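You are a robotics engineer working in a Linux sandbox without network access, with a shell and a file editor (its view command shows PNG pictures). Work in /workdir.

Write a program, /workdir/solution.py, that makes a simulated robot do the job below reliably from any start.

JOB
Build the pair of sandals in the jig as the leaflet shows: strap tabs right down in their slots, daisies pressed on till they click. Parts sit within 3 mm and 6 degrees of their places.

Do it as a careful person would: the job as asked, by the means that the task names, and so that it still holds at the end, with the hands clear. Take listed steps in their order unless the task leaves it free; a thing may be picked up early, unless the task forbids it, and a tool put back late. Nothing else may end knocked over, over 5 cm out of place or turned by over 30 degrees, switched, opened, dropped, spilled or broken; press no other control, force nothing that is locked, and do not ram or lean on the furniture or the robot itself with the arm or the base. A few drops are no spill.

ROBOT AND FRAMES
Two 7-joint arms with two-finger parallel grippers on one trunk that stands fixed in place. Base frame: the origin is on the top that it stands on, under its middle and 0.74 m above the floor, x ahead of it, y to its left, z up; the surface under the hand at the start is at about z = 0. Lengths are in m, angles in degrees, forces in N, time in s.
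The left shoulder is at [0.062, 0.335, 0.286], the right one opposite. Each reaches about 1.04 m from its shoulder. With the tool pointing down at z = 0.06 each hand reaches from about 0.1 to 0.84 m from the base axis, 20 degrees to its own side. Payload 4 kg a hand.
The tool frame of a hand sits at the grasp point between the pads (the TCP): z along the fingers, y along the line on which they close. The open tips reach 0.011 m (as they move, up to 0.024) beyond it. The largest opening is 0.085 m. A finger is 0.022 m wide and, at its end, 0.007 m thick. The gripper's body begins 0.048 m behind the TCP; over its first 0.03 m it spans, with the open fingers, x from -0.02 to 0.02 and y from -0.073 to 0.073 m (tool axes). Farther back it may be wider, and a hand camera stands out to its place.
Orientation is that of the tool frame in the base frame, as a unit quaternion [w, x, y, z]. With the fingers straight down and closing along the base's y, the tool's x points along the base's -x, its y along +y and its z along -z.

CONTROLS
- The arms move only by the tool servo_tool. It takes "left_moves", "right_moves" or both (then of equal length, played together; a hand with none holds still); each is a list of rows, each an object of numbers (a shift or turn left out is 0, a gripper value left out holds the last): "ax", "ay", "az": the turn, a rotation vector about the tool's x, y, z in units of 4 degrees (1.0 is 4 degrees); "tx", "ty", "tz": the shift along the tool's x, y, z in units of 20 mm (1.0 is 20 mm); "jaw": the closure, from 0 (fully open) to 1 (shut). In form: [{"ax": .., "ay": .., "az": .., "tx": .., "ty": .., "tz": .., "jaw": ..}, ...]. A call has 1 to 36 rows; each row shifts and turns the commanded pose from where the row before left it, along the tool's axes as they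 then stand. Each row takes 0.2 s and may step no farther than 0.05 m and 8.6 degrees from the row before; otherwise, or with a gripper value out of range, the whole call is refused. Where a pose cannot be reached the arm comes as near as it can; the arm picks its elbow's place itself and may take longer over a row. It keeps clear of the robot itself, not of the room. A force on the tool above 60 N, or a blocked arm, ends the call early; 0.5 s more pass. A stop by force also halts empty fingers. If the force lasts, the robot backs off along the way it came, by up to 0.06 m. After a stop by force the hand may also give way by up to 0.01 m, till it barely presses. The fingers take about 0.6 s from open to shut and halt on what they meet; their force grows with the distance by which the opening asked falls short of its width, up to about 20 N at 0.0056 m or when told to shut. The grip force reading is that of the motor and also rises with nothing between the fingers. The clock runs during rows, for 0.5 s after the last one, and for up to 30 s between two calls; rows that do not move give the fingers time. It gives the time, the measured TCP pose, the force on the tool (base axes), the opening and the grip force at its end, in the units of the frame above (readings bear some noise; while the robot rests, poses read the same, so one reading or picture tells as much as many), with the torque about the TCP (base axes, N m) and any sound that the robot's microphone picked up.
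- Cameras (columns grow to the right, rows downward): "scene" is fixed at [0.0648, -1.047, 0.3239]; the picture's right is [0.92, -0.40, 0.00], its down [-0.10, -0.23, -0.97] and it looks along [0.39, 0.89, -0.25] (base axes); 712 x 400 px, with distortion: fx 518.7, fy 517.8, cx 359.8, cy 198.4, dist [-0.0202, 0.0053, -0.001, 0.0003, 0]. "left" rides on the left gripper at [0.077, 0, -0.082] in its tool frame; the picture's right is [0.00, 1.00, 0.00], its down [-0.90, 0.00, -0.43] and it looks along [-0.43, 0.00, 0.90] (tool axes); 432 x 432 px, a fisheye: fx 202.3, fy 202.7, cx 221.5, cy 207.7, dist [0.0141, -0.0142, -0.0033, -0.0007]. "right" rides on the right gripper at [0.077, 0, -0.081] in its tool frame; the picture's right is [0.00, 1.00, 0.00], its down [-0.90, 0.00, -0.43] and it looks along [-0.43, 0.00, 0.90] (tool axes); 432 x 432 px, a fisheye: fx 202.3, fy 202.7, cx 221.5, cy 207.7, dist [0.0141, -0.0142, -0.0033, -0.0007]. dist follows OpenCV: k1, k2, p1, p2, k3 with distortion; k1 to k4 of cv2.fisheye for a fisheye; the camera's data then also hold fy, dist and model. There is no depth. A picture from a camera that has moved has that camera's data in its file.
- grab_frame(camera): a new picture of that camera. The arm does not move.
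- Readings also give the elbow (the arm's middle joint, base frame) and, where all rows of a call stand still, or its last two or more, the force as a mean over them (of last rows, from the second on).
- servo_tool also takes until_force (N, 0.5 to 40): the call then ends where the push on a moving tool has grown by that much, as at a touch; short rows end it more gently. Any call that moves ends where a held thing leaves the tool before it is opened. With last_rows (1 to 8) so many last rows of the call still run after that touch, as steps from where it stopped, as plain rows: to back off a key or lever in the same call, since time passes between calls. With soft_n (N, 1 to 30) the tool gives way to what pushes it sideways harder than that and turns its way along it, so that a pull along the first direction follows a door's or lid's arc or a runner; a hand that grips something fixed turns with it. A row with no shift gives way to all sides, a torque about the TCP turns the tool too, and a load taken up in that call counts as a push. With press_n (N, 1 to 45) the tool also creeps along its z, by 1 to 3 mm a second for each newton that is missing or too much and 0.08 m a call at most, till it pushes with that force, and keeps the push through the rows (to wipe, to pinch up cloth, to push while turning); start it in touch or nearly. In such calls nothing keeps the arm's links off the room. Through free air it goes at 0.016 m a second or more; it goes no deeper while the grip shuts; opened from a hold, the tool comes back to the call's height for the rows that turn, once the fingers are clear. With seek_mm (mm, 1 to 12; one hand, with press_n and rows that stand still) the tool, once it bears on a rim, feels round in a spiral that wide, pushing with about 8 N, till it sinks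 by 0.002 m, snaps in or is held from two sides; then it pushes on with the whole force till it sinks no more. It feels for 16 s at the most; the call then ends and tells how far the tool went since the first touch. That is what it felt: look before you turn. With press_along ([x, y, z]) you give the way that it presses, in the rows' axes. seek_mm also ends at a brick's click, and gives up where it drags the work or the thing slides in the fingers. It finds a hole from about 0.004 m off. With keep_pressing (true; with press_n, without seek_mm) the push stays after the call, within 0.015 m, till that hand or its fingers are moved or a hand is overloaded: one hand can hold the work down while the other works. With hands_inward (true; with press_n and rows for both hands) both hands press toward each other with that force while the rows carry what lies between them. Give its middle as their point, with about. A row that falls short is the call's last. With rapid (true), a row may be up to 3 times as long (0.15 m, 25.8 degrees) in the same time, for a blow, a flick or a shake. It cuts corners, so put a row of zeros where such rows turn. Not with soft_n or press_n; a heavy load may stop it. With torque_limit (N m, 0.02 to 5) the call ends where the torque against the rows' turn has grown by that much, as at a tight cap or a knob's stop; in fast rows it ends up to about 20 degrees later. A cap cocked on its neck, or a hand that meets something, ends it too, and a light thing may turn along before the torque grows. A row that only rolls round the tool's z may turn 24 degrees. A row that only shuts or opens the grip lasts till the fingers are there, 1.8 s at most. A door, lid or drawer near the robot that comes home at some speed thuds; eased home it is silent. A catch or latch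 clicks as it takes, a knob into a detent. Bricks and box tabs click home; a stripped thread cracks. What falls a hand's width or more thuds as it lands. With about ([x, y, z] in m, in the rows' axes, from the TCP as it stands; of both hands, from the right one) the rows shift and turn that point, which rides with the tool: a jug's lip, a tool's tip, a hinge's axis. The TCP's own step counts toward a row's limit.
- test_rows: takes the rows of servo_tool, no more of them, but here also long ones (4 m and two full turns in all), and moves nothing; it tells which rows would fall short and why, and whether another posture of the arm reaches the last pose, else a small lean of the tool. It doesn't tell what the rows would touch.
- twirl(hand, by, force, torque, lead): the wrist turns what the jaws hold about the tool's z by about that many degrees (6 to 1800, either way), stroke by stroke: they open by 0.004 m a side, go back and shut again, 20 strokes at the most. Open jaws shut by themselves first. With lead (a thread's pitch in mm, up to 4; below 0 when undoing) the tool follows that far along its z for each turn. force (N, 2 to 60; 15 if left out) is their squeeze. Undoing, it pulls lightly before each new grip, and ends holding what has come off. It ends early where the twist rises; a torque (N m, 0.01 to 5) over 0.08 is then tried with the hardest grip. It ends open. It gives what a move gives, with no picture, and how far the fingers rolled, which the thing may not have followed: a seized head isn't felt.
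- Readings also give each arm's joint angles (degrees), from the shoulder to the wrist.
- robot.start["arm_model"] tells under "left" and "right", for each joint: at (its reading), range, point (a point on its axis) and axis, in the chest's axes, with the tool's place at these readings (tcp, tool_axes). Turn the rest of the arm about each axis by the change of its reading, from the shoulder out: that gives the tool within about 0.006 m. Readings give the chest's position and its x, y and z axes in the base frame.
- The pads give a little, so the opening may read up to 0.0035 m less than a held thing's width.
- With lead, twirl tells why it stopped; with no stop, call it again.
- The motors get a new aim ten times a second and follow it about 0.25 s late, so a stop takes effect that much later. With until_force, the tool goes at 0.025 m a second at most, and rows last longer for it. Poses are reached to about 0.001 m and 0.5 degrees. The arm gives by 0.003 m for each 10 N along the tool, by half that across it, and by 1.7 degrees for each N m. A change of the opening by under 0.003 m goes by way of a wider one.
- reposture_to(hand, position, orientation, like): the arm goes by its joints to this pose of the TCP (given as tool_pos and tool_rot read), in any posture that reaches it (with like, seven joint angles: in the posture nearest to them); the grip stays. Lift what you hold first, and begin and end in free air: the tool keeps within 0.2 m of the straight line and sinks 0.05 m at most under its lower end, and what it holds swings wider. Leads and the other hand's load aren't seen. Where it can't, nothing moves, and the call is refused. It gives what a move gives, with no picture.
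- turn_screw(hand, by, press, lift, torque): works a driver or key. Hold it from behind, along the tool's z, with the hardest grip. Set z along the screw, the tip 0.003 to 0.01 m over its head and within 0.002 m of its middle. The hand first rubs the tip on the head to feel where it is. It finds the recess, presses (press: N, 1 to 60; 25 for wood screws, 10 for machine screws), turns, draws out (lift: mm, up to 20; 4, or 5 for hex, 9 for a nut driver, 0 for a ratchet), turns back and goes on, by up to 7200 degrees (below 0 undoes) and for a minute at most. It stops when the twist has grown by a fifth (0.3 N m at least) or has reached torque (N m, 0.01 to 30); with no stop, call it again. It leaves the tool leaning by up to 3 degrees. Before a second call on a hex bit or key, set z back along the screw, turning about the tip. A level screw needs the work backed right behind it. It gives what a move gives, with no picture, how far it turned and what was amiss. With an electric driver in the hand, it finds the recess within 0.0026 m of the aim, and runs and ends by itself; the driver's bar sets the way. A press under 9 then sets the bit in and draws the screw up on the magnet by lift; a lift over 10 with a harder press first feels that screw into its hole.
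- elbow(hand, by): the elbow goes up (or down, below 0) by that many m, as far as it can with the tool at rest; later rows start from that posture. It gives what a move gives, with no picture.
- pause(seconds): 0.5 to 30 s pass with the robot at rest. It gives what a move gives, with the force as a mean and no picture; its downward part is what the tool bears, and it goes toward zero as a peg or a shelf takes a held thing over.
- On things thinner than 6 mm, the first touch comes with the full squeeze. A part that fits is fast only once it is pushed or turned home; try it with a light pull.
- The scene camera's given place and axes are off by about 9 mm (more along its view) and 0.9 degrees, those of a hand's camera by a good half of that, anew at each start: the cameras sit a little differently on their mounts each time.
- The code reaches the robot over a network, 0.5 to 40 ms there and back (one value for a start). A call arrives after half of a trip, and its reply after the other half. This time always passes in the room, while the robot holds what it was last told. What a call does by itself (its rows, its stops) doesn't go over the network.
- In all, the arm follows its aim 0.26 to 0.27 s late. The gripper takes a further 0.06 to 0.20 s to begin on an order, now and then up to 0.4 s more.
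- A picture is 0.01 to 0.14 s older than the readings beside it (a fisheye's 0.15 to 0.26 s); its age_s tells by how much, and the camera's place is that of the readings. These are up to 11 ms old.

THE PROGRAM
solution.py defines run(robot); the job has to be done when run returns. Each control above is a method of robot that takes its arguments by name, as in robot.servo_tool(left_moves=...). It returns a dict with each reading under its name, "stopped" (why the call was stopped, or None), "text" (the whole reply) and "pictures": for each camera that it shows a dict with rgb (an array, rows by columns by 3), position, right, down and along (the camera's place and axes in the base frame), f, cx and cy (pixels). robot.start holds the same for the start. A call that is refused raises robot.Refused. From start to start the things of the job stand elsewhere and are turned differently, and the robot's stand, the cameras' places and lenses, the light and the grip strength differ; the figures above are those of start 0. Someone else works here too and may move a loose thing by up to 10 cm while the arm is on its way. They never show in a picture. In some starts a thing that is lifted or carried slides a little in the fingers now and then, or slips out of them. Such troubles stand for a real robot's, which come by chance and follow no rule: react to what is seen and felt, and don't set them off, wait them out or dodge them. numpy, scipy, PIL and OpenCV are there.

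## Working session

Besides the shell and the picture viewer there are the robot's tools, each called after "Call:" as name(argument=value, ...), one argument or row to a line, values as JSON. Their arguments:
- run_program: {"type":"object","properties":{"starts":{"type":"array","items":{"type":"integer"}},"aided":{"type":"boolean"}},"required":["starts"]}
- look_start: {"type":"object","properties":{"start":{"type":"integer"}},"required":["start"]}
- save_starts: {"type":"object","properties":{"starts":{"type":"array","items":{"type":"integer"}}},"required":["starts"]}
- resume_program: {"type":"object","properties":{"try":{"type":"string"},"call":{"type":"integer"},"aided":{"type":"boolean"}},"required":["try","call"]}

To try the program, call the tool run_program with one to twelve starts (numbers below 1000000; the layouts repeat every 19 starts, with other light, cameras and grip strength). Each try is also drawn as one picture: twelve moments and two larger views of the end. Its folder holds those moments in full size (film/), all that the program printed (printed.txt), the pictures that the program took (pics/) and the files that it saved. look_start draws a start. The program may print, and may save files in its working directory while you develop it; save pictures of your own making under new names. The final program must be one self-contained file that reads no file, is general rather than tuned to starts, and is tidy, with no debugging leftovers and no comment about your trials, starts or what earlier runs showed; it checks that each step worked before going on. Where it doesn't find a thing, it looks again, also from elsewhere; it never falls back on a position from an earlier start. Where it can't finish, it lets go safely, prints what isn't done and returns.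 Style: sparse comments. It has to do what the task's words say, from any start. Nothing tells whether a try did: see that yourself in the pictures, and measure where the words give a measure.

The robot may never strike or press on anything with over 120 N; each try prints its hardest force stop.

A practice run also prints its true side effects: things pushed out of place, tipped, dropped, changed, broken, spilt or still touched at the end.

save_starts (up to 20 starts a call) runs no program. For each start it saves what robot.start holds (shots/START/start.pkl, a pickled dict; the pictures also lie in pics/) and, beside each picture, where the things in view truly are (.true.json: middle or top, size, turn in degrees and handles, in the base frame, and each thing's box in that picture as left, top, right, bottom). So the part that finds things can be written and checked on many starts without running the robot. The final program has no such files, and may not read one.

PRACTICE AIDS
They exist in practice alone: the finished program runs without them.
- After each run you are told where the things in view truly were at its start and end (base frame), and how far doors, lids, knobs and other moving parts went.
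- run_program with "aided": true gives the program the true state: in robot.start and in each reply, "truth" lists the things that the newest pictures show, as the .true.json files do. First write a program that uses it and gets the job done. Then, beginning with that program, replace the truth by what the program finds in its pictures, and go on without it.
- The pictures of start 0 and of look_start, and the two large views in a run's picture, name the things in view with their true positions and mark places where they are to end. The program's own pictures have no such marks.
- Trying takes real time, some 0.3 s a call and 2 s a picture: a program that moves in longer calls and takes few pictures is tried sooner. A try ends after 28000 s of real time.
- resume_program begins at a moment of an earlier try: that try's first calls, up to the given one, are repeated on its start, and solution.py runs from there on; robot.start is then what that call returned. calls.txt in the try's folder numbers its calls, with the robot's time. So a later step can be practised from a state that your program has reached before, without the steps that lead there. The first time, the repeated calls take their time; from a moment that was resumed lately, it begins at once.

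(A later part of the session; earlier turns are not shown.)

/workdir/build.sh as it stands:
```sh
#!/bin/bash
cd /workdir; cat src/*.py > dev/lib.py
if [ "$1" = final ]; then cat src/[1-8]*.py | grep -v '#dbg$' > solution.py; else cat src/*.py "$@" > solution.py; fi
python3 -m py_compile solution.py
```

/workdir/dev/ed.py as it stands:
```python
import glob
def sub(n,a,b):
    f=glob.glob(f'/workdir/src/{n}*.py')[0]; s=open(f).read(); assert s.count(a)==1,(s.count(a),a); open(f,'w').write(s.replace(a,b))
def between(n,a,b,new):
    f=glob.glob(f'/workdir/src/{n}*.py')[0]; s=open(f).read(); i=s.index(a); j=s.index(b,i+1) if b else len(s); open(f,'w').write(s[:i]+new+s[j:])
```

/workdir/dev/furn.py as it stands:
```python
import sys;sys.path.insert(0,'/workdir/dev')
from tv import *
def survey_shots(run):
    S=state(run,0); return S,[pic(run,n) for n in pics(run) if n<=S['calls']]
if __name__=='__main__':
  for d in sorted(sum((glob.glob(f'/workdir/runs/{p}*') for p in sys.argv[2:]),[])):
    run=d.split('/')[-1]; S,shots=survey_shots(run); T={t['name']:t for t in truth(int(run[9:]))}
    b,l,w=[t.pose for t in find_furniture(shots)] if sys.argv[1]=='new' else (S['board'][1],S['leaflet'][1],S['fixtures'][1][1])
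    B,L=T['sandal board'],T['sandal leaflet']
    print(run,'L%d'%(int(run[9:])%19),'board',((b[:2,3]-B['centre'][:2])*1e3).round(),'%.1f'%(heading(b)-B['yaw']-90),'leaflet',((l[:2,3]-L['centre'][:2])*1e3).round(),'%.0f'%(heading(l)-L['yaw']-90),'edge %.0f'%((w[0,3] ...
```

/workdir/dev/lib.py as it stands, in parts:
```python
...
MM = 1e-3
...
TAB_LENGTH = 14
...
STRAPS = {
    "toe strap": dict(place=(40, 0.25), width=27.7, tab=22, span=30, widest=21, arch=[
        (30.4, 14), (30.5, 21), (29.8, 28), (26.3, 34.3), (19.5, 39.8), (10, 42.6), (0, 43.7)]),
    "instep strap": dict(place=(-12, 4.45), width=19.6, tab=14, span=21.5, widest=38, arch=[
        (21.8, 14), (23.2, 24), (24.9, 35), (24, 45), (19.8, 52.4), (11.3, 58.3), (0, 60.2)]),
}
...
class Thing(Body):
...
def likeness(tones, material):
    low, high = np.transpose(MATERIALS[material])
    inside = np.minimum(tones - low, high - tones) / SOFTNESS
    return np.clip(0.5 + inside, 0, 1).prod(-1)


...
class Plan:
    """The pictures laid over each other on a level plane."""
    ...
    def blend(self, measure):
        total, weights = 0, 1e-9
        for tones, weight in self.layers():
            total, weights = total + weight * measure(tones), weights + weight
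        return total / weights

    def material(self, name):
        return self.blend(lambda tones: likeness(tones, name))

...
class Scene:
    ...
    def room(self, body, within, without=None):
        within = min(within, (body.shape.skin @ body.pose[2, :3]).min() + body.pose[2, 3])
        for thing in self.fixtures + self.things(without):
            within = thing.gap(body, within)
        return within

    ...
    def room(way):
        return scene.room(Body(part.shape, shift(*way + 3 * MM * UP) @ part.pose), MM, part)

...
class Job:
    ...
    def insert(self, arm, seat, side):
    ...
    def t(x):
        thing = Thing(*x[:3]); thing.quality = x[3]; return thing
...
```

```bash
cd /workdir && cat src/70_task.py src/90_dbg.py
```

```text
# ---------------------------------------------------------------- the job

# What each part sits on, and how far it sinks from its first touch.
Step = namedtuple("Step", "base depth")
STEPS = {
    "sole": Step("print", 8 * MM),
    "cork": Step("sole", 20 * MM),
    "footbed": Step("cork", 4 * MM),
    "toe strap": Step("footbed", TAB_LENGTH * MM),
    "instep strap": Step("footbed", TAB_LENGTH * MM),
    "daisy": Step("toe strap", (STUD_TOP - STUD_FOOT) * MM),
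}
OFFSETS = [(0, 0), (0, 0), *circle(0, 0, 1.3 * MM, 6)]
# A camera that shows the board brighter than this is dazzled; its hand only fetches for the other.
GLARING = np.log(236)
HEIGHTS = (0.006, 0.026, 0.05, 0.08)


class Disarray(Setback):
    """What has been built so far may have moved."""


def seats(kind, side):
    """The equally good poses of a part in the frame of what it sits on."""
    top = THICKNESS.get(STEPS[kind].base, STUD_FOOT)
    if kind == "daisy":
        return [shift(z=top * MM) @ turn("z", yaw) for yaw in range(0, 360, 45)]
    if kind in STRAPS:
        x, y = STRAPS[kind]["place"]
        seat = shift(x * MM, y * side * MM, (top - TAB_LENGTH) * MM)
        return [seat, seat @ turn("z", 180)]
    return [shift(z=top * MM)]


class Job:
    def __init__(self, robot):
        self.scene = Scene()
        self.arms = {side: Worker(robot, name, self.scene) for name, side in SIDES.items()}
        for side, arm in self.arms.items():
            arm.partner = self.arms[-side]

    def missing(self):
        return [step for step in product(STEPS, SIDES.values()) if step not in self.scene.built]

    def base(self, kind, side):
        return self.scene.built[STEPS[kind].base, side]

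    def goals(self, kind, side):
        return [self.base(kind, side).pose @ seat for seat in seats(kind, side)]

    def nearest_goal(self, part, side):
        return min(self.goals(part.kind, side), key=lambda goal: apart(goal, part.pose)[1])

    def half(self, side):
        """On which of the robot's sides that sandal lies."""
        return side if self.scene.jig.pose[1, 1] > -0.3 else -side

    def close_ups(self, thing, side):
        """Two pictures of the thing, and the arm that took them with the other out of its way."""
        nearer = self.arms[1 if thing.middle[1] > self.scene.jig.middle[1] - 0.15 * self.half(side) else -1]
        for arm in sorted((nearer, nearer.partner), key=lambda arm: arm.dazzled):
            with suppress(Setback):
                arm.partner.park()
                return arm, arm.close_ups(thing)
        return nearer, []

    def prepare(self):
        scene, arms = self.scene, self.arms.values()
        shots = [arm.shot for arm in arms]
        for y, z in ((0.4, 0.3), (0.2, 0.33), (0.55, 0.33)):
            for arm in arms:
                arm.move(placed(arm.pose, x=0.4, z=0.36))
                arm.unwind(0.45, y * arm.side, z)
                shots.append(arm.look())
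                arm.mount.grey = grey_of(shot.middle_colours() for shot in shots if shot.mount is arm.mount)
            scene.jig = find_jig(shots)
            log("jig", show(scene.jig.pose), scene.jig.quality)  #dbg
            if scene.jig.quality > 0.4:
                break
        else:
            raise Setback("the jig is not to be found")
        for arm in arms:
            arm.partner.park()
            shots += self.calibrate(arm)
            if arm.dazzled:
                shots = [shot for shot in shots if shot.mount is not arm.mount]
        if not shots:
            raise Setback("neither hand's camera gives a usable picture")
        shots += self.overview()
        scene.board, scene.leaflet, wall = find_furniture(shots)
        scene.fixtures.append(wall)
        for side in SIDES.values():
            place = shift(0, side * FOOT_APART * MM, THICKNESS["jig"] * MM)
            scene.built["print", side] = Thing("print", scene.jig.pose @ place, side)
        log("furniture", [show(thing.pose) for thing in (scene.board, scene.leaflet, wall)])  #dbg
        for kind in STEPS:
            sides = SIDES.values() if kind in THICKNESS else [0]
            found = distinct(part for side in sides for part in find_parts(kind, side, shots, [scene.leaflet]))
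            scene.loose += [part for part in found[:2] if part.quality > 0.3]
            log("survey", kind, [(part.side, show(part.pose), "%.2f" % part.quality) for part in found[:3]])  #dbg

    def calibrate(self, arm):
        jig, shots = self.scene.jig, []
        for swing in (0, 20):
            for out, height, twist, pitch in ((0.04, 0.19, -75, 0), (0.11, 0.2, 0, -20),
                                              (0.04, 0.19, 85, 0), (0.14, 0.35, 30, 0)):
                yaw = turn("z", arm.bearing(jig.middle) + twist * arm.side + swing)
                eye = shift(*jig.pose[:2, 3]) @ yaw @ shift(out, 0, height)
                tool = eye @ DOWN @ turn("y", pitch) @ shift(*-CAMERA[:3, 3])
                arm.follow(arm.sweep([arm.pose, tool]), still=3)
                shots.append(arm.look())
            ring = along_outline(1.2 * jig.shape.prisms[0].outline, 5 * MM)[0]
            arm.mount.grey = grey_of(shot.colours(transform(jig.pose, at_height(ring, 0))) for shot in shots)
            pose, quality = calibrate(arm.mount, shots, jig.pose)
            log("calibrated", show(pose), quality)  #dbg
            arm.dazzled = arm.mount.grey.mean() > max(GLARING, arm.partner.mount.grey.mean())
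            if quality > SURE or arm.dazzled:
                jig.pose = pose if quality > SURE else jig.pose
                return shots
            arm.mount.error = np.eye(4)
            jig.pose = max(jig, find_jig(shots), key=lambda thing: thing.quality).pose
        arm.dazzled = True
        return shots

    def overview(self, nearer=0.0):
        """Pictures of the whole table: each hand takes its half, and a dazzled hand's half too."""
        shots = []
        for arm in (arm for arm in reversed(self.arms.values()) if not arm.dazzled):
            middle = self.scene.jig.pose[1, 3] * arm.side - 2 * nearer
            places = [(0.42, middle + 0.52, 0.25, -75, 0), (0.52, middle + 0.36, 0.31, 0, 0),
                      (0.42, middle + 0.22, 0.25, 75, 0)]
            if arm.partner.dazzled:
                places += [(0.44, -0.05, 0.22, -45, 20), (0.36, -0.24, 0.2, -80, 40), (0.5, -0.24, 0.2, -45, 40)]
            arm.partner.park()
            for x, y, z, yaw, pitch in reversed(places):
                tool = pointing_down(x - nearer, y * arm.side, z, yaw * arm.side) @ turn("y", pitch)
                with suppress(Setback):
                    arm.travel(tool, WIDEST)
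                shots.append(arm.look())
        return shots

    def refind_jig(self, arm, side):
        """Finds a sandal's top layer again and carries the jig and the rest along with it."""
        scene = self.scene
        mark = [scene.built[kind, side] for kind in THICKNESS if (kind, side) in scene.built][-1]
        shots, height = arm.views(mark, 3, 0.33), mark.pose[2, 3]
        found = [thing for thing in find_parts(mark.kind, mark.side, shots, (), height)
                 if abs(thing.pose[2, 3] - height) < 4 * MM]
        if found and found[0].quality > SURE and apart(found[0].pose, mark.pose)[0] > 4 * MM:
            change = levelled(found[0].pose, 0) @ inverse(levelled(mark.pose, 0))
            log("JIG MOVED", show(change))  #dbg
            for thing in (scene.jig, *scene.built.values()):
                thing.pose = change @ thing.pose

    def measure(self, part, shots):
        """Whether the pictures show the part about where it is thought to be; if so, it is moved there."""
        others = self.scene.things(part)
        best = polished(confirmed([Thing(part.kind, part.pose, part.side)], shots, others)[0], shots, others)
        if part.kind == "daisy" and lean(best.pose) < 7:
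            best.pose = levelled(best.pose)
            confirmed([best], shots, others, leeway(3, 3, 0.01, 5))
        note("locate", part, best, shots)  #dbg
        if (best.quality < (0.62 if part.kind == "daisy" else SURE)
                or not self.is_plausible(part, best, 6 * MM if best.quality < 0.8 else 0.05)):
            return False
        part.pose, part.quality = best.pose, best.quality
        return True

    def is_plausible(self, part, sighting, tolerance):
        """Whether what was seen rests on something and is not the part's twin."""
        scene = copy(self.scene)
        scene.leaflet = None
        twins = [thing for thing in scene.things(part) if thing.kind == part.kind]
        return (abs(scene.room(sighting, 2 * tolerance, part)) < tolerance
                and all(np.linalg.norm(twin.middle - sighting.middle) > 0.018 for twin in twins))

    def sightings(self, part, shots):
        """Where else in the pictures the part may be, the likeliest first."""
        def likely(things, least):
            return distinct(thing for thing in things
                            if thing.quality > least and self.is_plausible(part, thing, 0.018))

        screens = [self.scene.leaflet, *self.scene.built.values()]
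        found = likely(chain(*(find_parts(part.kind, part.side, shots, screens, z) for z in HEIGHTS)), 0.1)
        found = likely((polished(thing, shots, screens) for thing in found[:4]), 0.3)
        log("sightings", [(show(thing.pose), "%.2f" % thing.quality) for thing in found])  #dbg
        return found[:2]

    def searches(self, arm, part):
        """Sets of pictures that take in more and more of the table."""
        with suppress(Setback):
            arm.partner.park()
            yield arm.views(part, 3, 0.33)
        yield self.overview()
        yield self.overview(nearer=0.08)

    def locate(self, part, side):
        """Measures the part from close by, wherever it is, and returns the arm that did so."""
        arm, shots = self.close_ups(part, side)
        if shots and self.measure(part, shots):
            return arm
        expected, part.quality = part.pose, 0
        for views in filter(None, chain([shots], self.searches(arm, part))):
            for sighting in self.sightings(part, views):
                part.pose = sighting.pose
                arm, shots = self.close_ups(part, side)
                if shots and self.measure(part, shots):
                    return arm
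                part.pose = expected
        raise Setback(f"the {part.kind} is not to be found")

    def is_seated(self, part, side, shots):
        goal = self.nearest_goal(part, side)
        fit = Fit(part.shape, shots, goal, leeway(3, 3, 0.2, 5), others=self.scene.things(part))
        rise = (transform(fit.pose, part.shape.skin) - transform(goal, part.shape.skin))[:, 2]
        distance, angle = apart(levelled(fit.pose, goal[2, 3]), goal)
        note("seated rise %.1f" % (np.abs(rise).max() * 1e3), Thing(part.kind, goal, part.side), fit, shots)  #dbg
        seated = (fit.quality > 0.45 and np.abs(rise).max() < 2.5 * MM
                  and (distance < 3.5 * MM if part.kind == "daisy" else distance < 5 * MM and angle < 5))
        if seated:
            part.pose = levelled(fit.pose, goal[2, 3])
        return seated

    def aim(self, arm, base, seat):
        """Holds the part beside its seat and measures both in one picture."""
        above = shift(z=STEPS[arm.held.kind].depth + 0.022) @ base.pose @ seat
        for tool in arm.vantages(base, above)[:9:4]:
            arm.travel(tool)
            arm.see_grip()
            shots, others = [arm.shot], self.scene.things(base)
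            fit = max((Fit(base.shape, shots, base.pose, leeway(10, 0.1, 0.01, 10), reaches, others)
                       for reaches in ((3, 2), (9, 6, 3, 2))), key=lambda fit: fit.quality)
            note("base", base, fit, shots)  #dbg
            if fit.quality > 0.45 and apart(fit.pose, base.pose)[0] < 8 * MM:
                base.pose = fit.pose
                return
        raise Disarray(f"the {base.kind} is no longer where it was")

    def insert(self, arm, seat, side):
        kind = arm.held.kind
        base = self.base(kind, side)
        for offset in OFFSETS:
            self.aim(arm, base, seat)
            if arm.press_home(shift(*offset) @ base.pose @ seat, STEPS[kind].depth):
                arm.release()
                if kind == "daisy" and not arm.clicked:
                    raise Setback("the daisy came off again")
                return
            log("RETRY")  #dbg
        raise Disarray(f"the {kind} does not go home")

    def square_daisy(self, side):
        """A daisy can spin on its stud; this turns a petal back toward the toe."""
        daisy = self.scene.built["daisy", side]
        goal = self.nearest_goal(daisy, side)
        for _ in range(3):
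            if apart(daisy.pose, goal)[1] < 3.5:
                return
            log("SQUARE", apart(daisy.pose, goal))  #dbg
            try:
                arm, grasp, _ = plan_move(self.scene, list(self.arms.values()), daisy, [goal], [])
                arm.clasp(daisy, grasp)
                arm.move(make_pose(goal[:3, :3], daisy.pose[:3, 3]) @ arm.grip)
                arm.release()
                self.is_seated(daisy, side, arm.close_ups(daisy))
            except Setback:
                self.recover()

    def pick_part(self, kind, side):
        """The loose part nearest to its side; one not seen so far is first looked for at the jig."""
        scene, own = self.scene, side if kind in THICKNESS else 0
        parts = [part for part in scene.loose if (part.kind, part.side) == (kind, own)]
        if not parts:
            parts = [Thing(kind, scene.jig.pose, own)]
            scene.loose += parts
        return max(parts, key=lambda part: self.half(side) * part.middle[1])

    def recover(self):
        for arm in self.arms.values():
            arm.recover()

    def push_free(self, part, arm):
        with suppress(Setback):
            arm, tool, way = plan_push(self.scene, [arm, arm.partner], part)
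            log("PUSH", arm.name, show(tool), way * 1e3)  #dbg
            arm.shove(part, tool, way)

    def mount(self, kind, side):
        part, failed, setbacks = self.pick_part(kind, side), [], 0
        for _ in range(20):
            tried = []
            try:
                arm, goals = self.locate(part, side), self.goals(kind, side)
                arm, grasp, target = plan_move(self.scene, [arm, arm.partner], part, goals, failed)
                tried = [(arm, grasp)]
                arm.take(part, grasp)
                if not any(target is goal for goal in goals):
                    arm.put_down(target)
                    if kind == "daisy" and 60 < lean(target) < 120:
                        arm.topple(part)
                    continue
                self.insert(arm, inverse(self.base(kind, side).pose) @ target, side)
                if not any(self.is_seated(part, side, arm.close_ups(part)) for _ in range(2)):
                    raise Setback(f"the {kind} does not sit in its place")
                self.scene.loose.remove(part)
                self.scene.built[kind, side] = part
                return
            except Setback as setback:
                log("SETBACK", setback)  #dbg
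                failed += tried
                setbacks += 1
                if setbacks == 10:
                    raise
                self.recover()
                if isinstance(setback, HemmedIn):
                    self.push_free(part, arm)
                if isinstance(setback, Disarray):
                    with suppress(Setback):
                        self.refind_jig(arm, side)
                    self.review(side)
                    if self.missing()[0] != (kind, side):
                        return
        raise Setback(f"the {kind} cannot be turned the right way")

    def review(self, side):
        """Looks a sandal over and counts what is out of place as loose again."""
        built = self.scene.built
        parts = [built[kind, side] for kind in STEPS if (kind, side) in built]
        exposed = [part for part in parts if part.kind not in THICKNESS] or parts[-1:]
        shots = exposed and self.close_ups(exposed[0], side)[1]
        for part in exposed:
            again = (self.close_ups(part, side)[1] for _ in range(2))
            if ((STEPS[part.kind].base, side) not in built
                    or not any(views and self.is_seated(part, side, views) for views in chain([shots], again))):
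                log("UNSEATED", part.kind, side)  #dbg
                self.scene.loose.append(built.pop((part.kind, side)))

    def build(self):
        for _ in range(4 * len(STEPS)):
            kind, side = self.missing()[0]
            log("=====", kind, side); save_state(self)  #dbg
            self.mount(kind, side)
            if ("daisy", side) in self.scene.built:
                self.square_daisy(side)
            for side in () if self.missing() else SIDES.values():
                self.review(side)
            if not self.missing():
                return
        raise Setback("parts keep coming loose")


def run(robot):
    job = Job(robot)
    try:
        job.prepare()
        job.build()
        print("Both sandals are built.")
    except (Setback, robot.Refused) as trouble:
        names = {side: name for name, side in SIDES.items()}
        undone = ", ".join(f"{names[side]} {kind}" for kind, side in job.missing())
        print(f"Stopped: {trouble}. Not done: {undone}.")
    for arm in job.arms.values():
        with suppress(Setback, robot.Refused):
            arm.recover()
            arm.park()


import pickle, time, re
DBG = dict(n=0, calls=0, clock=0.0, log=None, shot=None)
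def log(*a):
    if DBG["log"] is None: DBG["log"] = open("log.txt", "w", buffering=1)
    print("%4d %5.0f" % (DBG["calls"], DBG["clock"]), *a, file=DBG["log"])
def show(T): return '[%.1f %.1f %.1f] yaw %.1f lean %.1f' % (*T[:3, 3] * 1000, heading(T), lean(T))
def keep(arm, picture):
    DBG["calls"] += 1
    p = dict(picture); p.update(hand=arm.name, width=arm.opening, mount=vars(arm.mount),
        held=arm.held and (arm.held.kind, arm.held.side, arm.grip))
    pickle.dump(p, open("p%03d.pkl" % DBG["calls"], "wb"))
    DBG["shot"] = Shot(picture, arm.mount, arm.opening)
def trace(arm, goal, rows, options):
    DBG["calls"] += 1; r = arm.reply; DBG["clock"] = r["clock"]
    extra = [l for l in r["text"].split("\n") if not re.match(r"\s*(left_|right_|chest|clock|left joints allow|right joints allow)", l)]
    log("   .", arm.name, rows, {k: v for k, v in options.items() if k != "press_along"} or "", "err %.1f %.1f" % (apart(arm.pose, goal)[0] * 1e3, apart(arm.pose, goal)[1]),
        np.round(arm.pose[:3, 3] * 1e3, 1), "F", arm.force, "J", arm.joints.round().astype(int), "w %.1f" % (arm.opening * 1e3), re.sub("; the commanded pose[a-z ,']*| \\((left|right) hand\\)", "", " ".join(extra)).replace("the force on the tool changed by as much as was asked", "touch"))
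def tested(reply):
    DBG["calls"] += 1
    if DBG["calls"] < 12 or len(reply) > DBG.setdefault("ok", len(reply)) or "hand would" in reply["text"]: log("TEST", reply["text"])
def draw(shot, shape, pose, others=()):
    k = min(4.0, 150 / np.ptp(shot.project(transform(pose, shape.skin)), axis=0).max() * 1.9)
    im = cv2.resize(shot.rgb[..., ::-1].astype(np.uint8), None, fx=k, fy=k, interpolation=cv2.INTER_CUBIC)
    for e in shape.edges_on_end if 60<lean(pose)<120 else shape.edges:
        P, px, n = visible_edges(shot, shape, e, pose, others)
        if not len(P): continue
        off, ok = find_edges(shot, e, px, n, 2)
        for p, o, g in zip(px, off, ok):
            cv2.circle(im, tuple(int(round(v * 8)) for v in (p + 0.5) * k - 0.5), 5, (0, 255, 0) if g and abs(o) < 0.7 else (0, 255, 255) if g else (255, 0, 0), -1, cv2.LINE_AA, 3)
    px = shot.project(transform(pose, shape.skin)); c = (px.min(0) + px.max(0)) / 2 * k
    im = cv2.getRectSubPix(im, (360, 360), tuple(float(round(v)) for v in c)); DBG["n"] += 1
    cv2.putText(im, str(DBG["calls"]), (4, 16), 0, 0.5, (0, 255, 255))
    cv2.imwrite("d%03d_%03d.jpg" % (DBG["calls"], DBG["n"]), im)
def note(what, part, fit, shots=None):
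    log(what, part.kind, show(fit.pose), "d", np.round(difference(fit.pose, part.pose) * [1e3, 1e3, 1e3, 57, 57, 57], 1), "q %.2f" % fit.quality)
    for s in shots or [DBG["shot"]]: draw(s, part.shape, fit.pose)
def save_state(job):
    sc = job.scene; t = lambda x: (x.kind, x.pose, x.side, x.quality)
    pickle.dump(dict(fixtures=[t(x) for x in sc.fixtures], board=t(sc.board), leaflet=t(sc.leaflet), jig=t(sc.jig), loose=[t(x) for x in sc.loose],
        built={k: t(x) for k, x in sc.built.items()}, calls=DBG["calls"], arms={s: dict(shoulder=a.shoulder, pose=a.pose, opening=a.opening, joints=a.joints, dazzled=a.dazzled, mount=vars(a.mount)) for s, a in job.arms.items()}),
        open("s%03d.pkl" % DBG["calls"], "wb"))
def load_state(robot, S):
    def t(x):
        thing = Thing(*x[:3]); thing.quality = x[3]; return thing
    job = Job.__new__(Job); job.robot = robot; job.scene = sc = Scene(); job.arms = {}; DBG["calls"] = S["calls"]
    sc.fixtures, sc.loose = [t(x) for x in S["fixtures"]], [t(x) for x in S["loose"]]
    sc.board, sc.leaflet, sc.jig, sc.built = t(S["board"]), t(S["leaflet"]), t(S["jig"]), {k: t(x) for k, x in S["built"].items()}
    for name, s in SIDES.items():
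        a = job.arms[s] = Worker.__new__(Worker); d = dict(S["arms"][s]); a.mount = Mount.__new__(Mount); vars(a.mount).update(d.pop("mount")); vars(a).update(d)
        a.robot, a.name, a.side, a.scene, a.held, a.grip, a.clicked = robot, name, s, sc, None, None, False; a.bias = np.zeros(3); a.width = 0; a.dazzled = d.get("dazzled", False)
        p = np.array([0.43, 0.52 * s, 0.2]); a.rest = pointing_down(*p, a.bearing(p))
        if robot: a.read(robot.start); a.look()
    for s, a in job.arms.items(): a.partner = job.arms[-s]
    return job
np.set_printoptions(suppress=True, linewidth=200)
```

```bash
cd /workdir && cat E; ./E 028_start164 0 40 | cut -c1-330; ./E 028_start164 280 600 | cut -c1-230
```

```text
#!/bin/bash
# E RUN [from to]: events without moves
awk -v a=${2:-0} -v b=${3:-99999} '$1>=a && $1<=b && $3!="."' /workdir/runs/$1*/log.txt | sed -E 's/ d \[[^]]*\]//; s/np.float64//g' | cut -c1-${W:-150}
   8    20 jig [236.2 -99.5 9.2] yaw 177.9 lean 0.0 0.8656968723668933
   9    20 TEST every row is in reach
  18    42 calibrated [238.0 -96.2 9.2] yaw 177.6 lean 0.0 0.9456117277399977
  28    62 calibrated [237.6 -97.3 9.2] yaw 177.6 lean 0.0 0.9470329092829745
 285   445 locate toe strap [458.4 -329.6 12.2] yaw -179.8 lean 1.7 q 0.77
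 294   452 sightings [('[542.9 247.8 -0.6] yaw 74.6 lean 40.3', '0.71'), ('[456.1 -328.0 11.3] yaw 0.6 lean 6.4', '0.66'), ('[491.6 133.7 44.8] yaw 65
 302   473 locate toe strap [534.8 227.5 15.0] yaw 49.4 lean 91.3 q 0.80
 310   485 locate toe strap [458.9 -330.6 11.6] yaw 179.9 lean 0.9 q 0.76
 330   512 sightings [('[458.4 -327.1 10.8] yaw 179.9 lean 8.1', '0.70')]
 338   534 locate toe strap [459.4 -331.4 10.3] yaw -179.7 lean 2.6 q 0.73
 364   569 sightings [('[455.2 -334.8 10.1] yaw 0.6 lean 12.2', '0.80')]
 372   590 locate toe strap [459.0 -330.8 11.5] yaw 0.2 lean 2.0 q 0.74
 372   590 SETBACK the toe strap is not to be found
 379   598 locate toe strap [458.9 -330.9 11.3] yaw 0.1 lean 1.1 q 0.78
 379   598 sightings [('[458.7 -329.9 11.4] yaw 0.0 lean 1.8', '0.68')]
 385   610 locate toe strap [459.0 -330.6 11.4] yaw 0.1 lean 0.9 q 0.70
 394   619 sightings [('[456.2 -329.1 12.4] yaw 0.1 lean 4.7', '0.65'), ('[488.4 104.7 52.0] yaw 28.3 lean 63.3', '0.56'), ('[523.5 172.7 23.3] yaw 56
 400   638 locate toe strap [458.4 -330.7 11.9] yaw 0.4 lean 1.2 q 0.77
 408   647 locate toe strap [484.4 99.1 52.0] yaw 24.4 lean 63.0 q 0.00
 430   675 sightings [('[457.3 -326.9 10.4] yaw -0.1 lean 7.9', '0.74')]
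 438   698 locate toe strap [458.9 -330.5 11.2] yaw -179.9 lean 0.8 q 0.74
 464   734 sightings [('[455.0 -328.7 8.0] yaw 179.4 lean 9.0', '0.77')]
 472   757 locate toe strap [458.5 -330.1 11.3] yaw -180.0 lean 0.5 q 0.72
 472   757 SETBACK the toe strap is not to be found
 479   766 locate toe strap [459.1 -330.8 11.4] yaw 0.1 lean 1.2 q 0.76
 479   766 sightings [('[459.2 -333.5 11.6] yaw 0.4 lean 9.5', '0.67')]
 485   778 locate toe strap [459.0 -331.2 11.6] yaw 0.5 lean 2.4 q 0.74
 494   787 sightings [('[456.3 -328.5 12.6] yaw 0.5 lean 5.6', '0.68'), ('[496.5 143.7 43.0] yaw 53.3 lean 77.6', '0.47'), ('[490.9 126.7 44.0] yaw 79
 500   804 locate toe strap [458.6 -329.8 12.0] yaw 0.2 lean 1.7 q 0.81
 500   804 plan r2/15(0.9) r0/15(1.7) 10
 504   809 hover toe strap [458.5 -329.6 12.0] yaw -0.4 lean 1.7 q 0.84
 507   815 width 0.0647 0.0632633431797068 off -0.1 0.8
 509   816 grip [ 0.9  0.6 -0.3 -1.   1.6 -0.6] q 0.70
 512   823 grip [-0.2  0.3 -0.5 -0.9 -1.3 -0.3] q 0.82
 512   823 base footbed [235.8 -152.6 45.2] yaw 177.4 lean 0.0 q 0.87
 520   844 grip [ 0.   0.   0.2 -0.2  0.4  0.1] q 0.75
 522   848    at [ 0.4 -0.1  1.2  0.2  0.   0. ] [-0.5 -0.7  4. ]
 523   850    at [ 0.5  0.   0.8  0.4 -0.1  0.1] [-0.3 -1.7 12.9]
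 532   859 seated rise 0.3 toe strap [196.5 -150.6 40.5] yaw 177.4 lean 0.0 q 0.78
 532   859 ===== toe strap -1
 540   871 locate toe strap [535.0 227.6 14.6] yaw 49.9 lean 90.7 q 0.75
 540   871 plan l91/1(0.4) l90/0(0.3) l90/30(0.4) l0/60(1.7) l0/0(0.0) l0/0(0.1) 265
 544   880 hover toe strap [535.1 227.4 14.6] yaw 50.4 lean 90.6 q 0.68
 547   886 width 0.0643 0.0632633431797068 off 0.7 -0.5
 549   888 grip [ 0.9  0.1 -0.  -0.   1.2 -0.1] q 0.73
 552   892 grip [-0.2 -0.  -0.2  0.  -0.1  0.1] q 0.72
 562   903 locate toe strap [303.9 127.1 23.3] yaw -39.7 lean 90.0 q 0.76
 562   903 plan l90/30(0.4) l0/60(1.7) l0/0(0.0) l0/0(0.1) 64
 566   909 hover toe strap [303.8 126.1 23.4] yaw -40.3 lean 90.1 q 0.79
 569   915 width 0.0642 0.0632633431797068 off -0.1 0.1
 571   917 grip [ 0.2  0.3  0.3 -0.2  0.1 -0.5] q 0.83
 574   924 SETBACK the toe strap slipped out of the fingers
 585   948 locate toe strap [385.3 152.4 23.0] yaw 103.2 lean 90.4 q 0.77
 585   948 plan l90/30(1.6) l90/30(1.3) r90/45(1.3) r0/45(0.9) r0/0(0.5) r0/0(0.6) 342
 589   958 hover toe strap [385.0 152.1 22.9] yaw 102.8 lean 90.4 q 0.81
 592   965 width 0.0642 0.0632633431797068 off 0.3 -0.5
 594   966 grip [ 0.3  0.3  1.1 -0.1  2.5 -0.4] q 0.65
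 597   968 grip [ 0.2  0.   0.3  0.1 -0.3  0.4] q 0.75
```

```bash
cd /workdir && ./E 028_start164 715 850 | cut -c1-130 | head -24; echo; ./E 028_start158 525 560; echo; ./E 028_start161 50 80; ./E 028_start161 255 285; grep -c sightings runs/028_*/log.txt; grep -h survey runs/028_start{158,161}/log.txt | cut -c1-220
```

```text
 715  1152 locate instep strap [460.1 111.1 10.6] yaw -0.2 lean 1.5 q 0.77
 724  1160 sightings [('[461.2 109.6 10.4] yaw 178.8 lean 3.6', '0.71'), ('[225.2 -137.9 54.1] yaw 54.4 lean 5.3', '0.34')]
 734  1188 locate instep strap [460.0 111.7 10.7] yaw -0.4 lean 2.0 q 0.77
 740  1195 locate instep strap [198.4 -148.6 89.2] yaw 47.0 lean 87.9 q 0.27
 762  1226 sightings [('[459.0 107.5 9.1] yaw 0.6 lean 4.5', '0.71'), ('[263.0 -149.5 131.9] yaw -117.1 lean 149.4', '0.54'), ('[2
 768  1244 locate instep strap [458.3 108.7 11.2] yaw 0.2 lean 4.0 q 0.79
 774  1252 locate instep strap [201.5 -145.2 94.6] yaw 46.9 lean 94.7 q 0.25
 802  1291 sightings [('[456.8 112.8 8.4] yaw 0.5 lean 3.4', '0.75'), ('[199.7 -161.7 67.5] yaw 48.8 lean 82.0', '0.50'), ('[239.7
 808  1312 locate instep strap [458.8 110.0 11.2] yaw -0.3 lean 1.1 q 0.79
 814  1319 locate instep strap [214.9 -154.8 96.1] yaw -106.2 lean 152.5 q 0.22
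 814  1319 SETBACK the instep strap is not to be found
 824  1339 locate instep strap [458.4 111.6 10.9] yaw 0.5 lean 1.1 q 0.80
 824  1339 plan l1/14(0.4) l0/15(0.5) 8
 828  1344 hover instep strap [458.3 111.4 10.9] yaw -0.3 lean 1.2 q 0.79
 831  1350 width 0.0529 0.05221342614461812 off 0.4 1.1
 833  1352 grip [ 0.3  1.3 -0.5 -1.7  0.4 -0.2] q 0.77
 836  1355 grip [ 0.6  0.3 -0.1 -0.4  0.8  0.2] q 0.64
 836  1355 base footbed [240.4 -41.3 45.2] yaw 177.7 lean 0.0 q 0.83
 840  1358 grip [ 0.3 -0.1  0.8  0.2  0.9 -0.5] q 0.73
 842  1361    at [ 0.3 -0.2 -0.4 -0.1 -0.2 -0. ] [-0.9  0.5  4.9]
 843  1363    at [ 0.5 -0.5 -0.5 -0.2 -0.3 -0. ] [-1.   0.6 13.6]

 528   767 locate daisy [509.1 -250.7 8.5] yaw 33.8 lean 0.0 q 0.88
 528   767 plan r0/0(0.3) r0/0(0.4) 10
 532   771 hover daisy [508.9 -250.4 8.5] yaw 33.7 lean 0.2 q 0.87
 535   777 width 0.0 0.027 off -1.0 -0.2
 536   779 SETBACK the fingers did not close on the daisy
 543   784 locate daisy [508.9 -250.4 8.5] yaw 33.7 lean 0.0 q 0.00
 543   784 sightings [('[481.0 -340.1 8.7] yaw 35.3 lean 2.7', '0.88'), ('[332.0 -154.1 87.7] yaw -179.8 lean 179.7', '0.38'), ('[276.9 -154.0 58.3] y
 549   811 locate daisy [481.5 -339.8 8.7] yaw 36.2 lean 0.0 q 0.91
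 549   811 plan r0/0(0.3) r0/0(0.7) 2
 553   815 hover daisy [481.5 -340.2 8.7] yaw 35.8 lean 0.1 q 0.87
 556   821 width 0.0286 0.027 off 1.0 -0.3
 558   822 grip [-1.2  0.  -0.  -0.  -0.   0.1] q 0.57

  54   120 locate sole [343.4 179.3 9.1] yaw 0.1 lean 0.8 q 0.96
  54   120 plan l1/1(0.1) l0/0(0.0) 2
  58   125 hover sole [343.0 179.1 9.0] yaw 0.1 lean 0.8 q 0.96
  60   130 SETBACK the fingers cannot get round the sole
  67   136 locate sole [319.5 197.3 9.0] yaw 0.7 lean 0.2 q 0.96
  67   136 plan r0/0(1.6) r0/0(0.5) 2
  73   146 hover sole [320.9 197.8 9.2] yaw 0.7 lean 0.1 q 0.95
  76   152 width 0.0569 0.057 off -0.6 0.3
  78   154 grip [-0.3 -0.3  0.3  0.4 -0.1  0. ] q 0.94
 255   361 hover footbed [331.6 -472.6 9.3] yaw -178.5 lean 0.1 q 0.96
 258   368 width 0.0564 0.057 off 0.9 1.8
 260   369 grip [-0.4 -0.3  0.5  0.2 -0.   0.3] q 0.79
 263   376 grip [ 0.   0.   0.1 -0.1 -0.1 -0.1] q 0.77
 263   376 base cork [341.0 -166.8 29.2] yaw -0.1 lean 0.0 q 0.87
 267   379 grip [-0.  -0.1 -0.   0.2 -0.4  0.1] q 0.74
 269   382    at [ 0.1 -0.   3.4  0.2 -0.4  0.1] [-2.8  1.1  3.9]
 269   382    at [ 0.1 -0.   3.4  0.2 -0.4  0.1] [-2.8  1.1  3.9]
 270   384    at [ 0.1  0.   3.8  0.1 -0.1 -0. ] [-1.9  1.2  1.3]
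 271   385 RETRY
 274   387 grip [-0.   0.  -0.  -0.   0.2 -0.1] q 0.74
 274   387 base cork [341.3 -167.0 29.2] yaw 0.0 lean 0.0 q 0.91
 278   391 grip [ 0.1 -0.  -0.2  0.1 -0.4  0.1] q 0.80
 280   394    at [-0.8  1.   1.4  0.2 -0.1  0.3] [-2.5 -0.7  1.2]
 281   396    at [-1.2  0.8  0.4 -0.1 -0.3  0.4] [-5.6  0.2 12. ]
runs/028_start126/log.txt:3
runs/028_start150/log.txt:0
runs/028_start152/log.txt:1
runs/028_start153/log.txt:2
runs/028_start158/log.txt:4
runs/028_start161/log.txt:1
runs/028_start164/log.txt:14
  48    85 survey sole [(-1, '[344.4 -394.4 9.2] yaw 0.1 lean 0.5', '0.96'), (1, '[344.7 79.6 8.6] yaw 0.1 lean 0.5', '0.91'), (1, '[361.5 -388.1 16.1] yaw -13.0 lean 14.6', '0.35')]
  48    85 survey cork [(1, '[309.6 -28.2 8.5] yaw -176.9 lean 0.3', '0.85'), (1, '[332.8 -35.0 7.4] yaw 7.5 lean 2.1', '0.28')]
  48    85 survey footbed [(-1, '[286.4 -518.2 8.9] yaw -20.4 lean 0.5', '0.96'), (1, '[344.7 231.5 9.0] yaw 14.1 lean 1.0', '0.91'), (-1, '[365.0 240.0 10.0] yaw 9.2 lean 3.7', '0.24')]
  48    85 survey toe strap [(0, '[509.1 131.6 12.2] yaw -179.5 lean 2.6', '0.67'), (0, '[575.4 -470.9 0.7] yaw 134.0 lean 6.5', '0.63'), (0, '[490.4 -5.7 52.1] yaw -71.3 lean 103.4', '0.05')]
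  48    85 survey instep strap [(0, '[471.9 -590.9 8.2] yaw 161.6 lean 1.7', '0.79'), (0, '[509.9 9.0 10.8] yaw -0.5 lean 2.8', '0.64'), (0, '[567.9 -472.8 -1.3] yaw 136.2 lean 4.0', '0.00')]
  48    85 survey daisy [(0, '[698.1 79.9 -0.4] yaw 15.1 lean 1.9', '0.93'), (0, '[508.8 -249.8 9.7] yaw 34.8 lean 3.7', '0.91'), (0, '[370.2 269.1 17.5] yaw 5.2 lean 162.6', '0.40')]
  48    85 survey sole [(1, '[343.6 178.7 8.2] yaw 0.2 lean 0.5', '0.93'), (-1, '[344.4 -295.4 8.5] yaw 0.2 lean 0.2', '0.93')]
  48    85 survey cork [(1, '[343.2 73.5 8.4] yaw 0.1 lean 0.8', '0.85'), (-1, '[316.8 -597.7 6.1] yaw -13.0 lean 5.5', '0.70'), (-1, '[366.3 76.3 7.0] yaw -5.2 lean 2.6', '0.21')]
  48    85 survey footbed [(1, '[426.1 361.4 7.7] yaw -74.8 lean 4.5', '0.94'), (-1, '[331.6 -473.5 10.2] yaw -178.4 lean 0.6', '0.88'), (-1, '[426.6 383.8 8.0] yaw -80.3 lean 6.8', '0.21')]
  48    85 survey toe strap [(0, '[514.9 194.7 4.2] yaw 83.2 lean 7.8', '0.77'), (0, '[490.2 -255.5 8.7] yaw -1.7 lean 0.4', '0.63'), (0, '[529.3 195.8 61.9] yaw -75.4 lean 124.1', '0.36')]
  48    85 survey instep strap [(0, '[496.5 42.1 15.8] yaw -41.0 lean 88.9', '0.70'), (0, '[489.3 -248.3 -3.9] yaw -5.6 lean 11.9', '0.00'), (0, '[503.6 191.9 8.0] yaw 80.0 lean 19.8', '0.00')]
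  48    85 survey daisy [(0, '[499.2 -27.8 8.0] yaw 0.5 lean 3.3', '0.88'), (0, '[487.4 -560.3 8.3] yaw 38.7 lean 29.9', '0.62')]
```

```bash
cd /workdir && python3 - <<'E'
import sys; sys.path.insert(0,'dev')
from ed import *
sub('70','''        return (abs(scene.room(sighting, 2 * tolerance, part)) < tolerance
''','''        sunk = TAB_LENGTH * MM if part.kind in STRAPS else 0
        return (-sunk - tolerance < scene.room(sighting, 2 * tolerance, part) < tolerance
''')
E
./build.sh; cat dev/surv.py; cat dev/raw.py; ls runs/028_start161/p0[0-4]*.pkl
```

```text
# surv.py KINDS RUN...
import sys;sys.path.insert(0,'/workdir/dev')
from tv import *
from furn import survey_shots
for d in sorted(sum((glob.glob(f'/workdir/runs/{p}*') for p in sys.argv[2:]),[])):
    run=d.split('/')[-1]
    try: S,shots=survey_shots(run)
    except Exception as e: continue
    T=truth(int(run[9:])); leaflet=Thing(*S['leaflet'][:3]); t=time.time(); out=[]
    for kind in [k for k in STEPS if any(a in k for a in sys.argv[1].split(','))]:
        sides = SIDES.values() if kind in THICKNESS else [0]
        found = distinct(part for side in sides for part in find_parts(kind, side, shots, [leaflet]))
        out+=[versus(p,T) for p in found[:3]]
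    print(run[1:3]+run[9:],'L%d'%(int(run[9:])%19),' | '.join(out),'%.0fs'%(time.time()-t),flush=True)
# raw.py RUN:CALL[:k] ... -> v/a.png
import sys;sys.path.insert(0,'/workdir/dev')
from tv import *
ims=[]
for a in sys.argv[1:]:
    run,n,*k=a.split(':')
    for m in [m for m in pics(run) if m<=int(n)][-int((k or [1])[0]):]:
        im=pic(run,m).rgb[:330,:,::-1].astype(np.uint8).copy(); cv2.putText(im,f'{run[-3:]}:{m}',(2,14),0,.5,(0,255,255)); ims.append(im)
while len(ims)>4 and len(ims)%4: ims.append(0*ims[0])
cv2.imwrite('/workdir/v/a.png',np.vstack([np.hstack(ims[i:i+4]) for i in range(0,len(ims),4)]))
runs/028_start161/p004.pkl
runs/028_start161/p008.pkl
runs/028_start161/p012.pkl
runs/028_start161/p014.pkl
runs/028_start161/p016.pkl
runs/028_start161/p018.pkl
runs/028_start161/p022.pkl
runs/028_start161/p024.pkl
runs/028_start161/p026.pkl
runs/028_start161/p028.pkl
runs/028_start161/p031.pkl
runs/028_start161/p034.pkl
runs/028_start161/p037.pkl
runs/028_start161/p042.pkl
runs/028_start161/p045.pkl
runs/028_start161/p048.pkl
```

```bash
cd /workdir && python3 dev/raw.py 028_start161:37:3 028_start161:28 028_start158:37:3 028_start158:28
```

```text
(no output)
```

View /workdir/v/a.png

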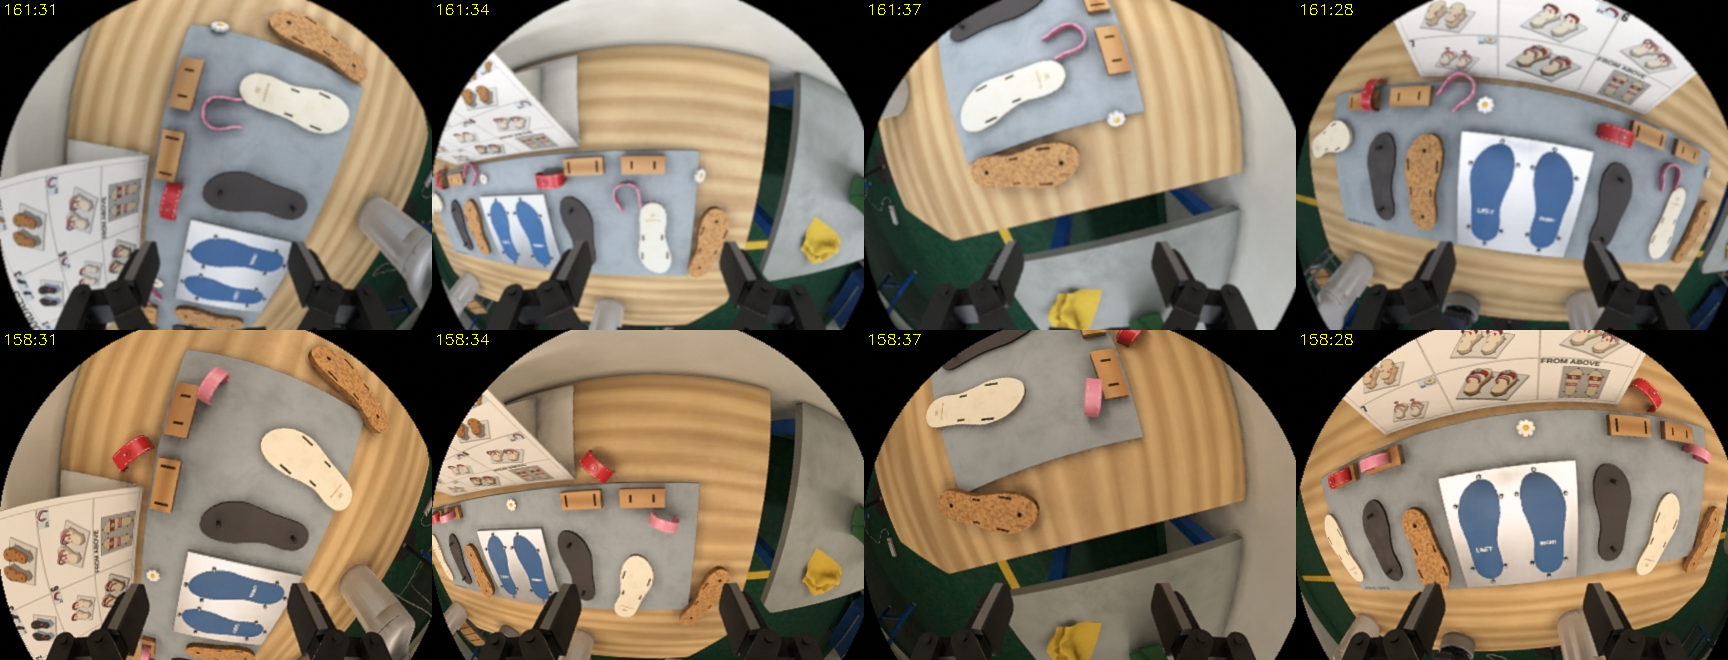

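```bash
cd /workdir && cat > /tmp/t1.py <<'E'
import sys;sys.path.insert(0,'/workdir/dev')
from tv import *
from furn import survey_shots
for run in ('028_start161','026_start142'):
    S,shots=survey_shots(run); leaflet=Thing(*S['leaflet'][:3])
    plan = Plan(shots, 0.031, [leaflet])
    amount = 4 * ndimage.gaussian_filter(plan.material('instep strap'), 0.022 / plan.CELL)
    amount *= amount == ndimage.maximum_filter(amount, 9)
    idx=np.argsort(-amount.ravel())[:8]
    print([(np.round(plan.points.reshape(-1,3)[i,:2]*1e3).tolist(), round(float(amount.ravel()[i]),3)) for i in idx])
ims=[]
for run in ('028_start158','023_start101','028_start161'):
    S,shots=survey_shots(run); leaflet=Thing(*S['leaflet'][:3])
    plan = Plan(shots, 0.022, [leaflet])
    m=plan.material('cork')
    def speck(t):
        dx,dy=np.gradient(t[...,2]); 
        a=ndimage.gaussian_filter(dx*dx+dy*dy,2); b=np.abs(ndimage.gaussian_filter((dx+1j*dy)**2,2))
        return np.sqrt(np.maximum(a-b,0))*likeness(t,'cork')
    s=plan.blend(speck); r=plan.blend(lambda t:t[...,0]*3+0.3)
    ims.append(np.hstack([np.clip(x[40:260,20:560],0,1)*255 for x in (m,s*20,np.abs(plan.steps))]))
cv2.imwrite('v/a.png',np.vstack(ims).astype(np.uint8))
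E
python3 /tmp/t1.py
```

```text
[([518.0, 10.0], 1.438), ([492.0, -260.0], 0.704), ([515.0, 192.0], 0.628), ([452.0, -410.0], 0.602), ([898.0, 880.0], 0.0), ([898.0, 882.0], 0.0), ([898.0, 885.0], 0.0), ([898.0, 888.0], 0.0)]
[([518.0, 12.0], 1.512), ([515.0, 192.0], 0.707), ([492.0, -260.0], 0.635), ([452.0, -410.0], 0.576), ([898.0, 880.0], 0.0), ([898.0, 882.0], 0.0), ([898.0, 885.0], 0.0), ([898.0, 888.0], 0.0)]
```

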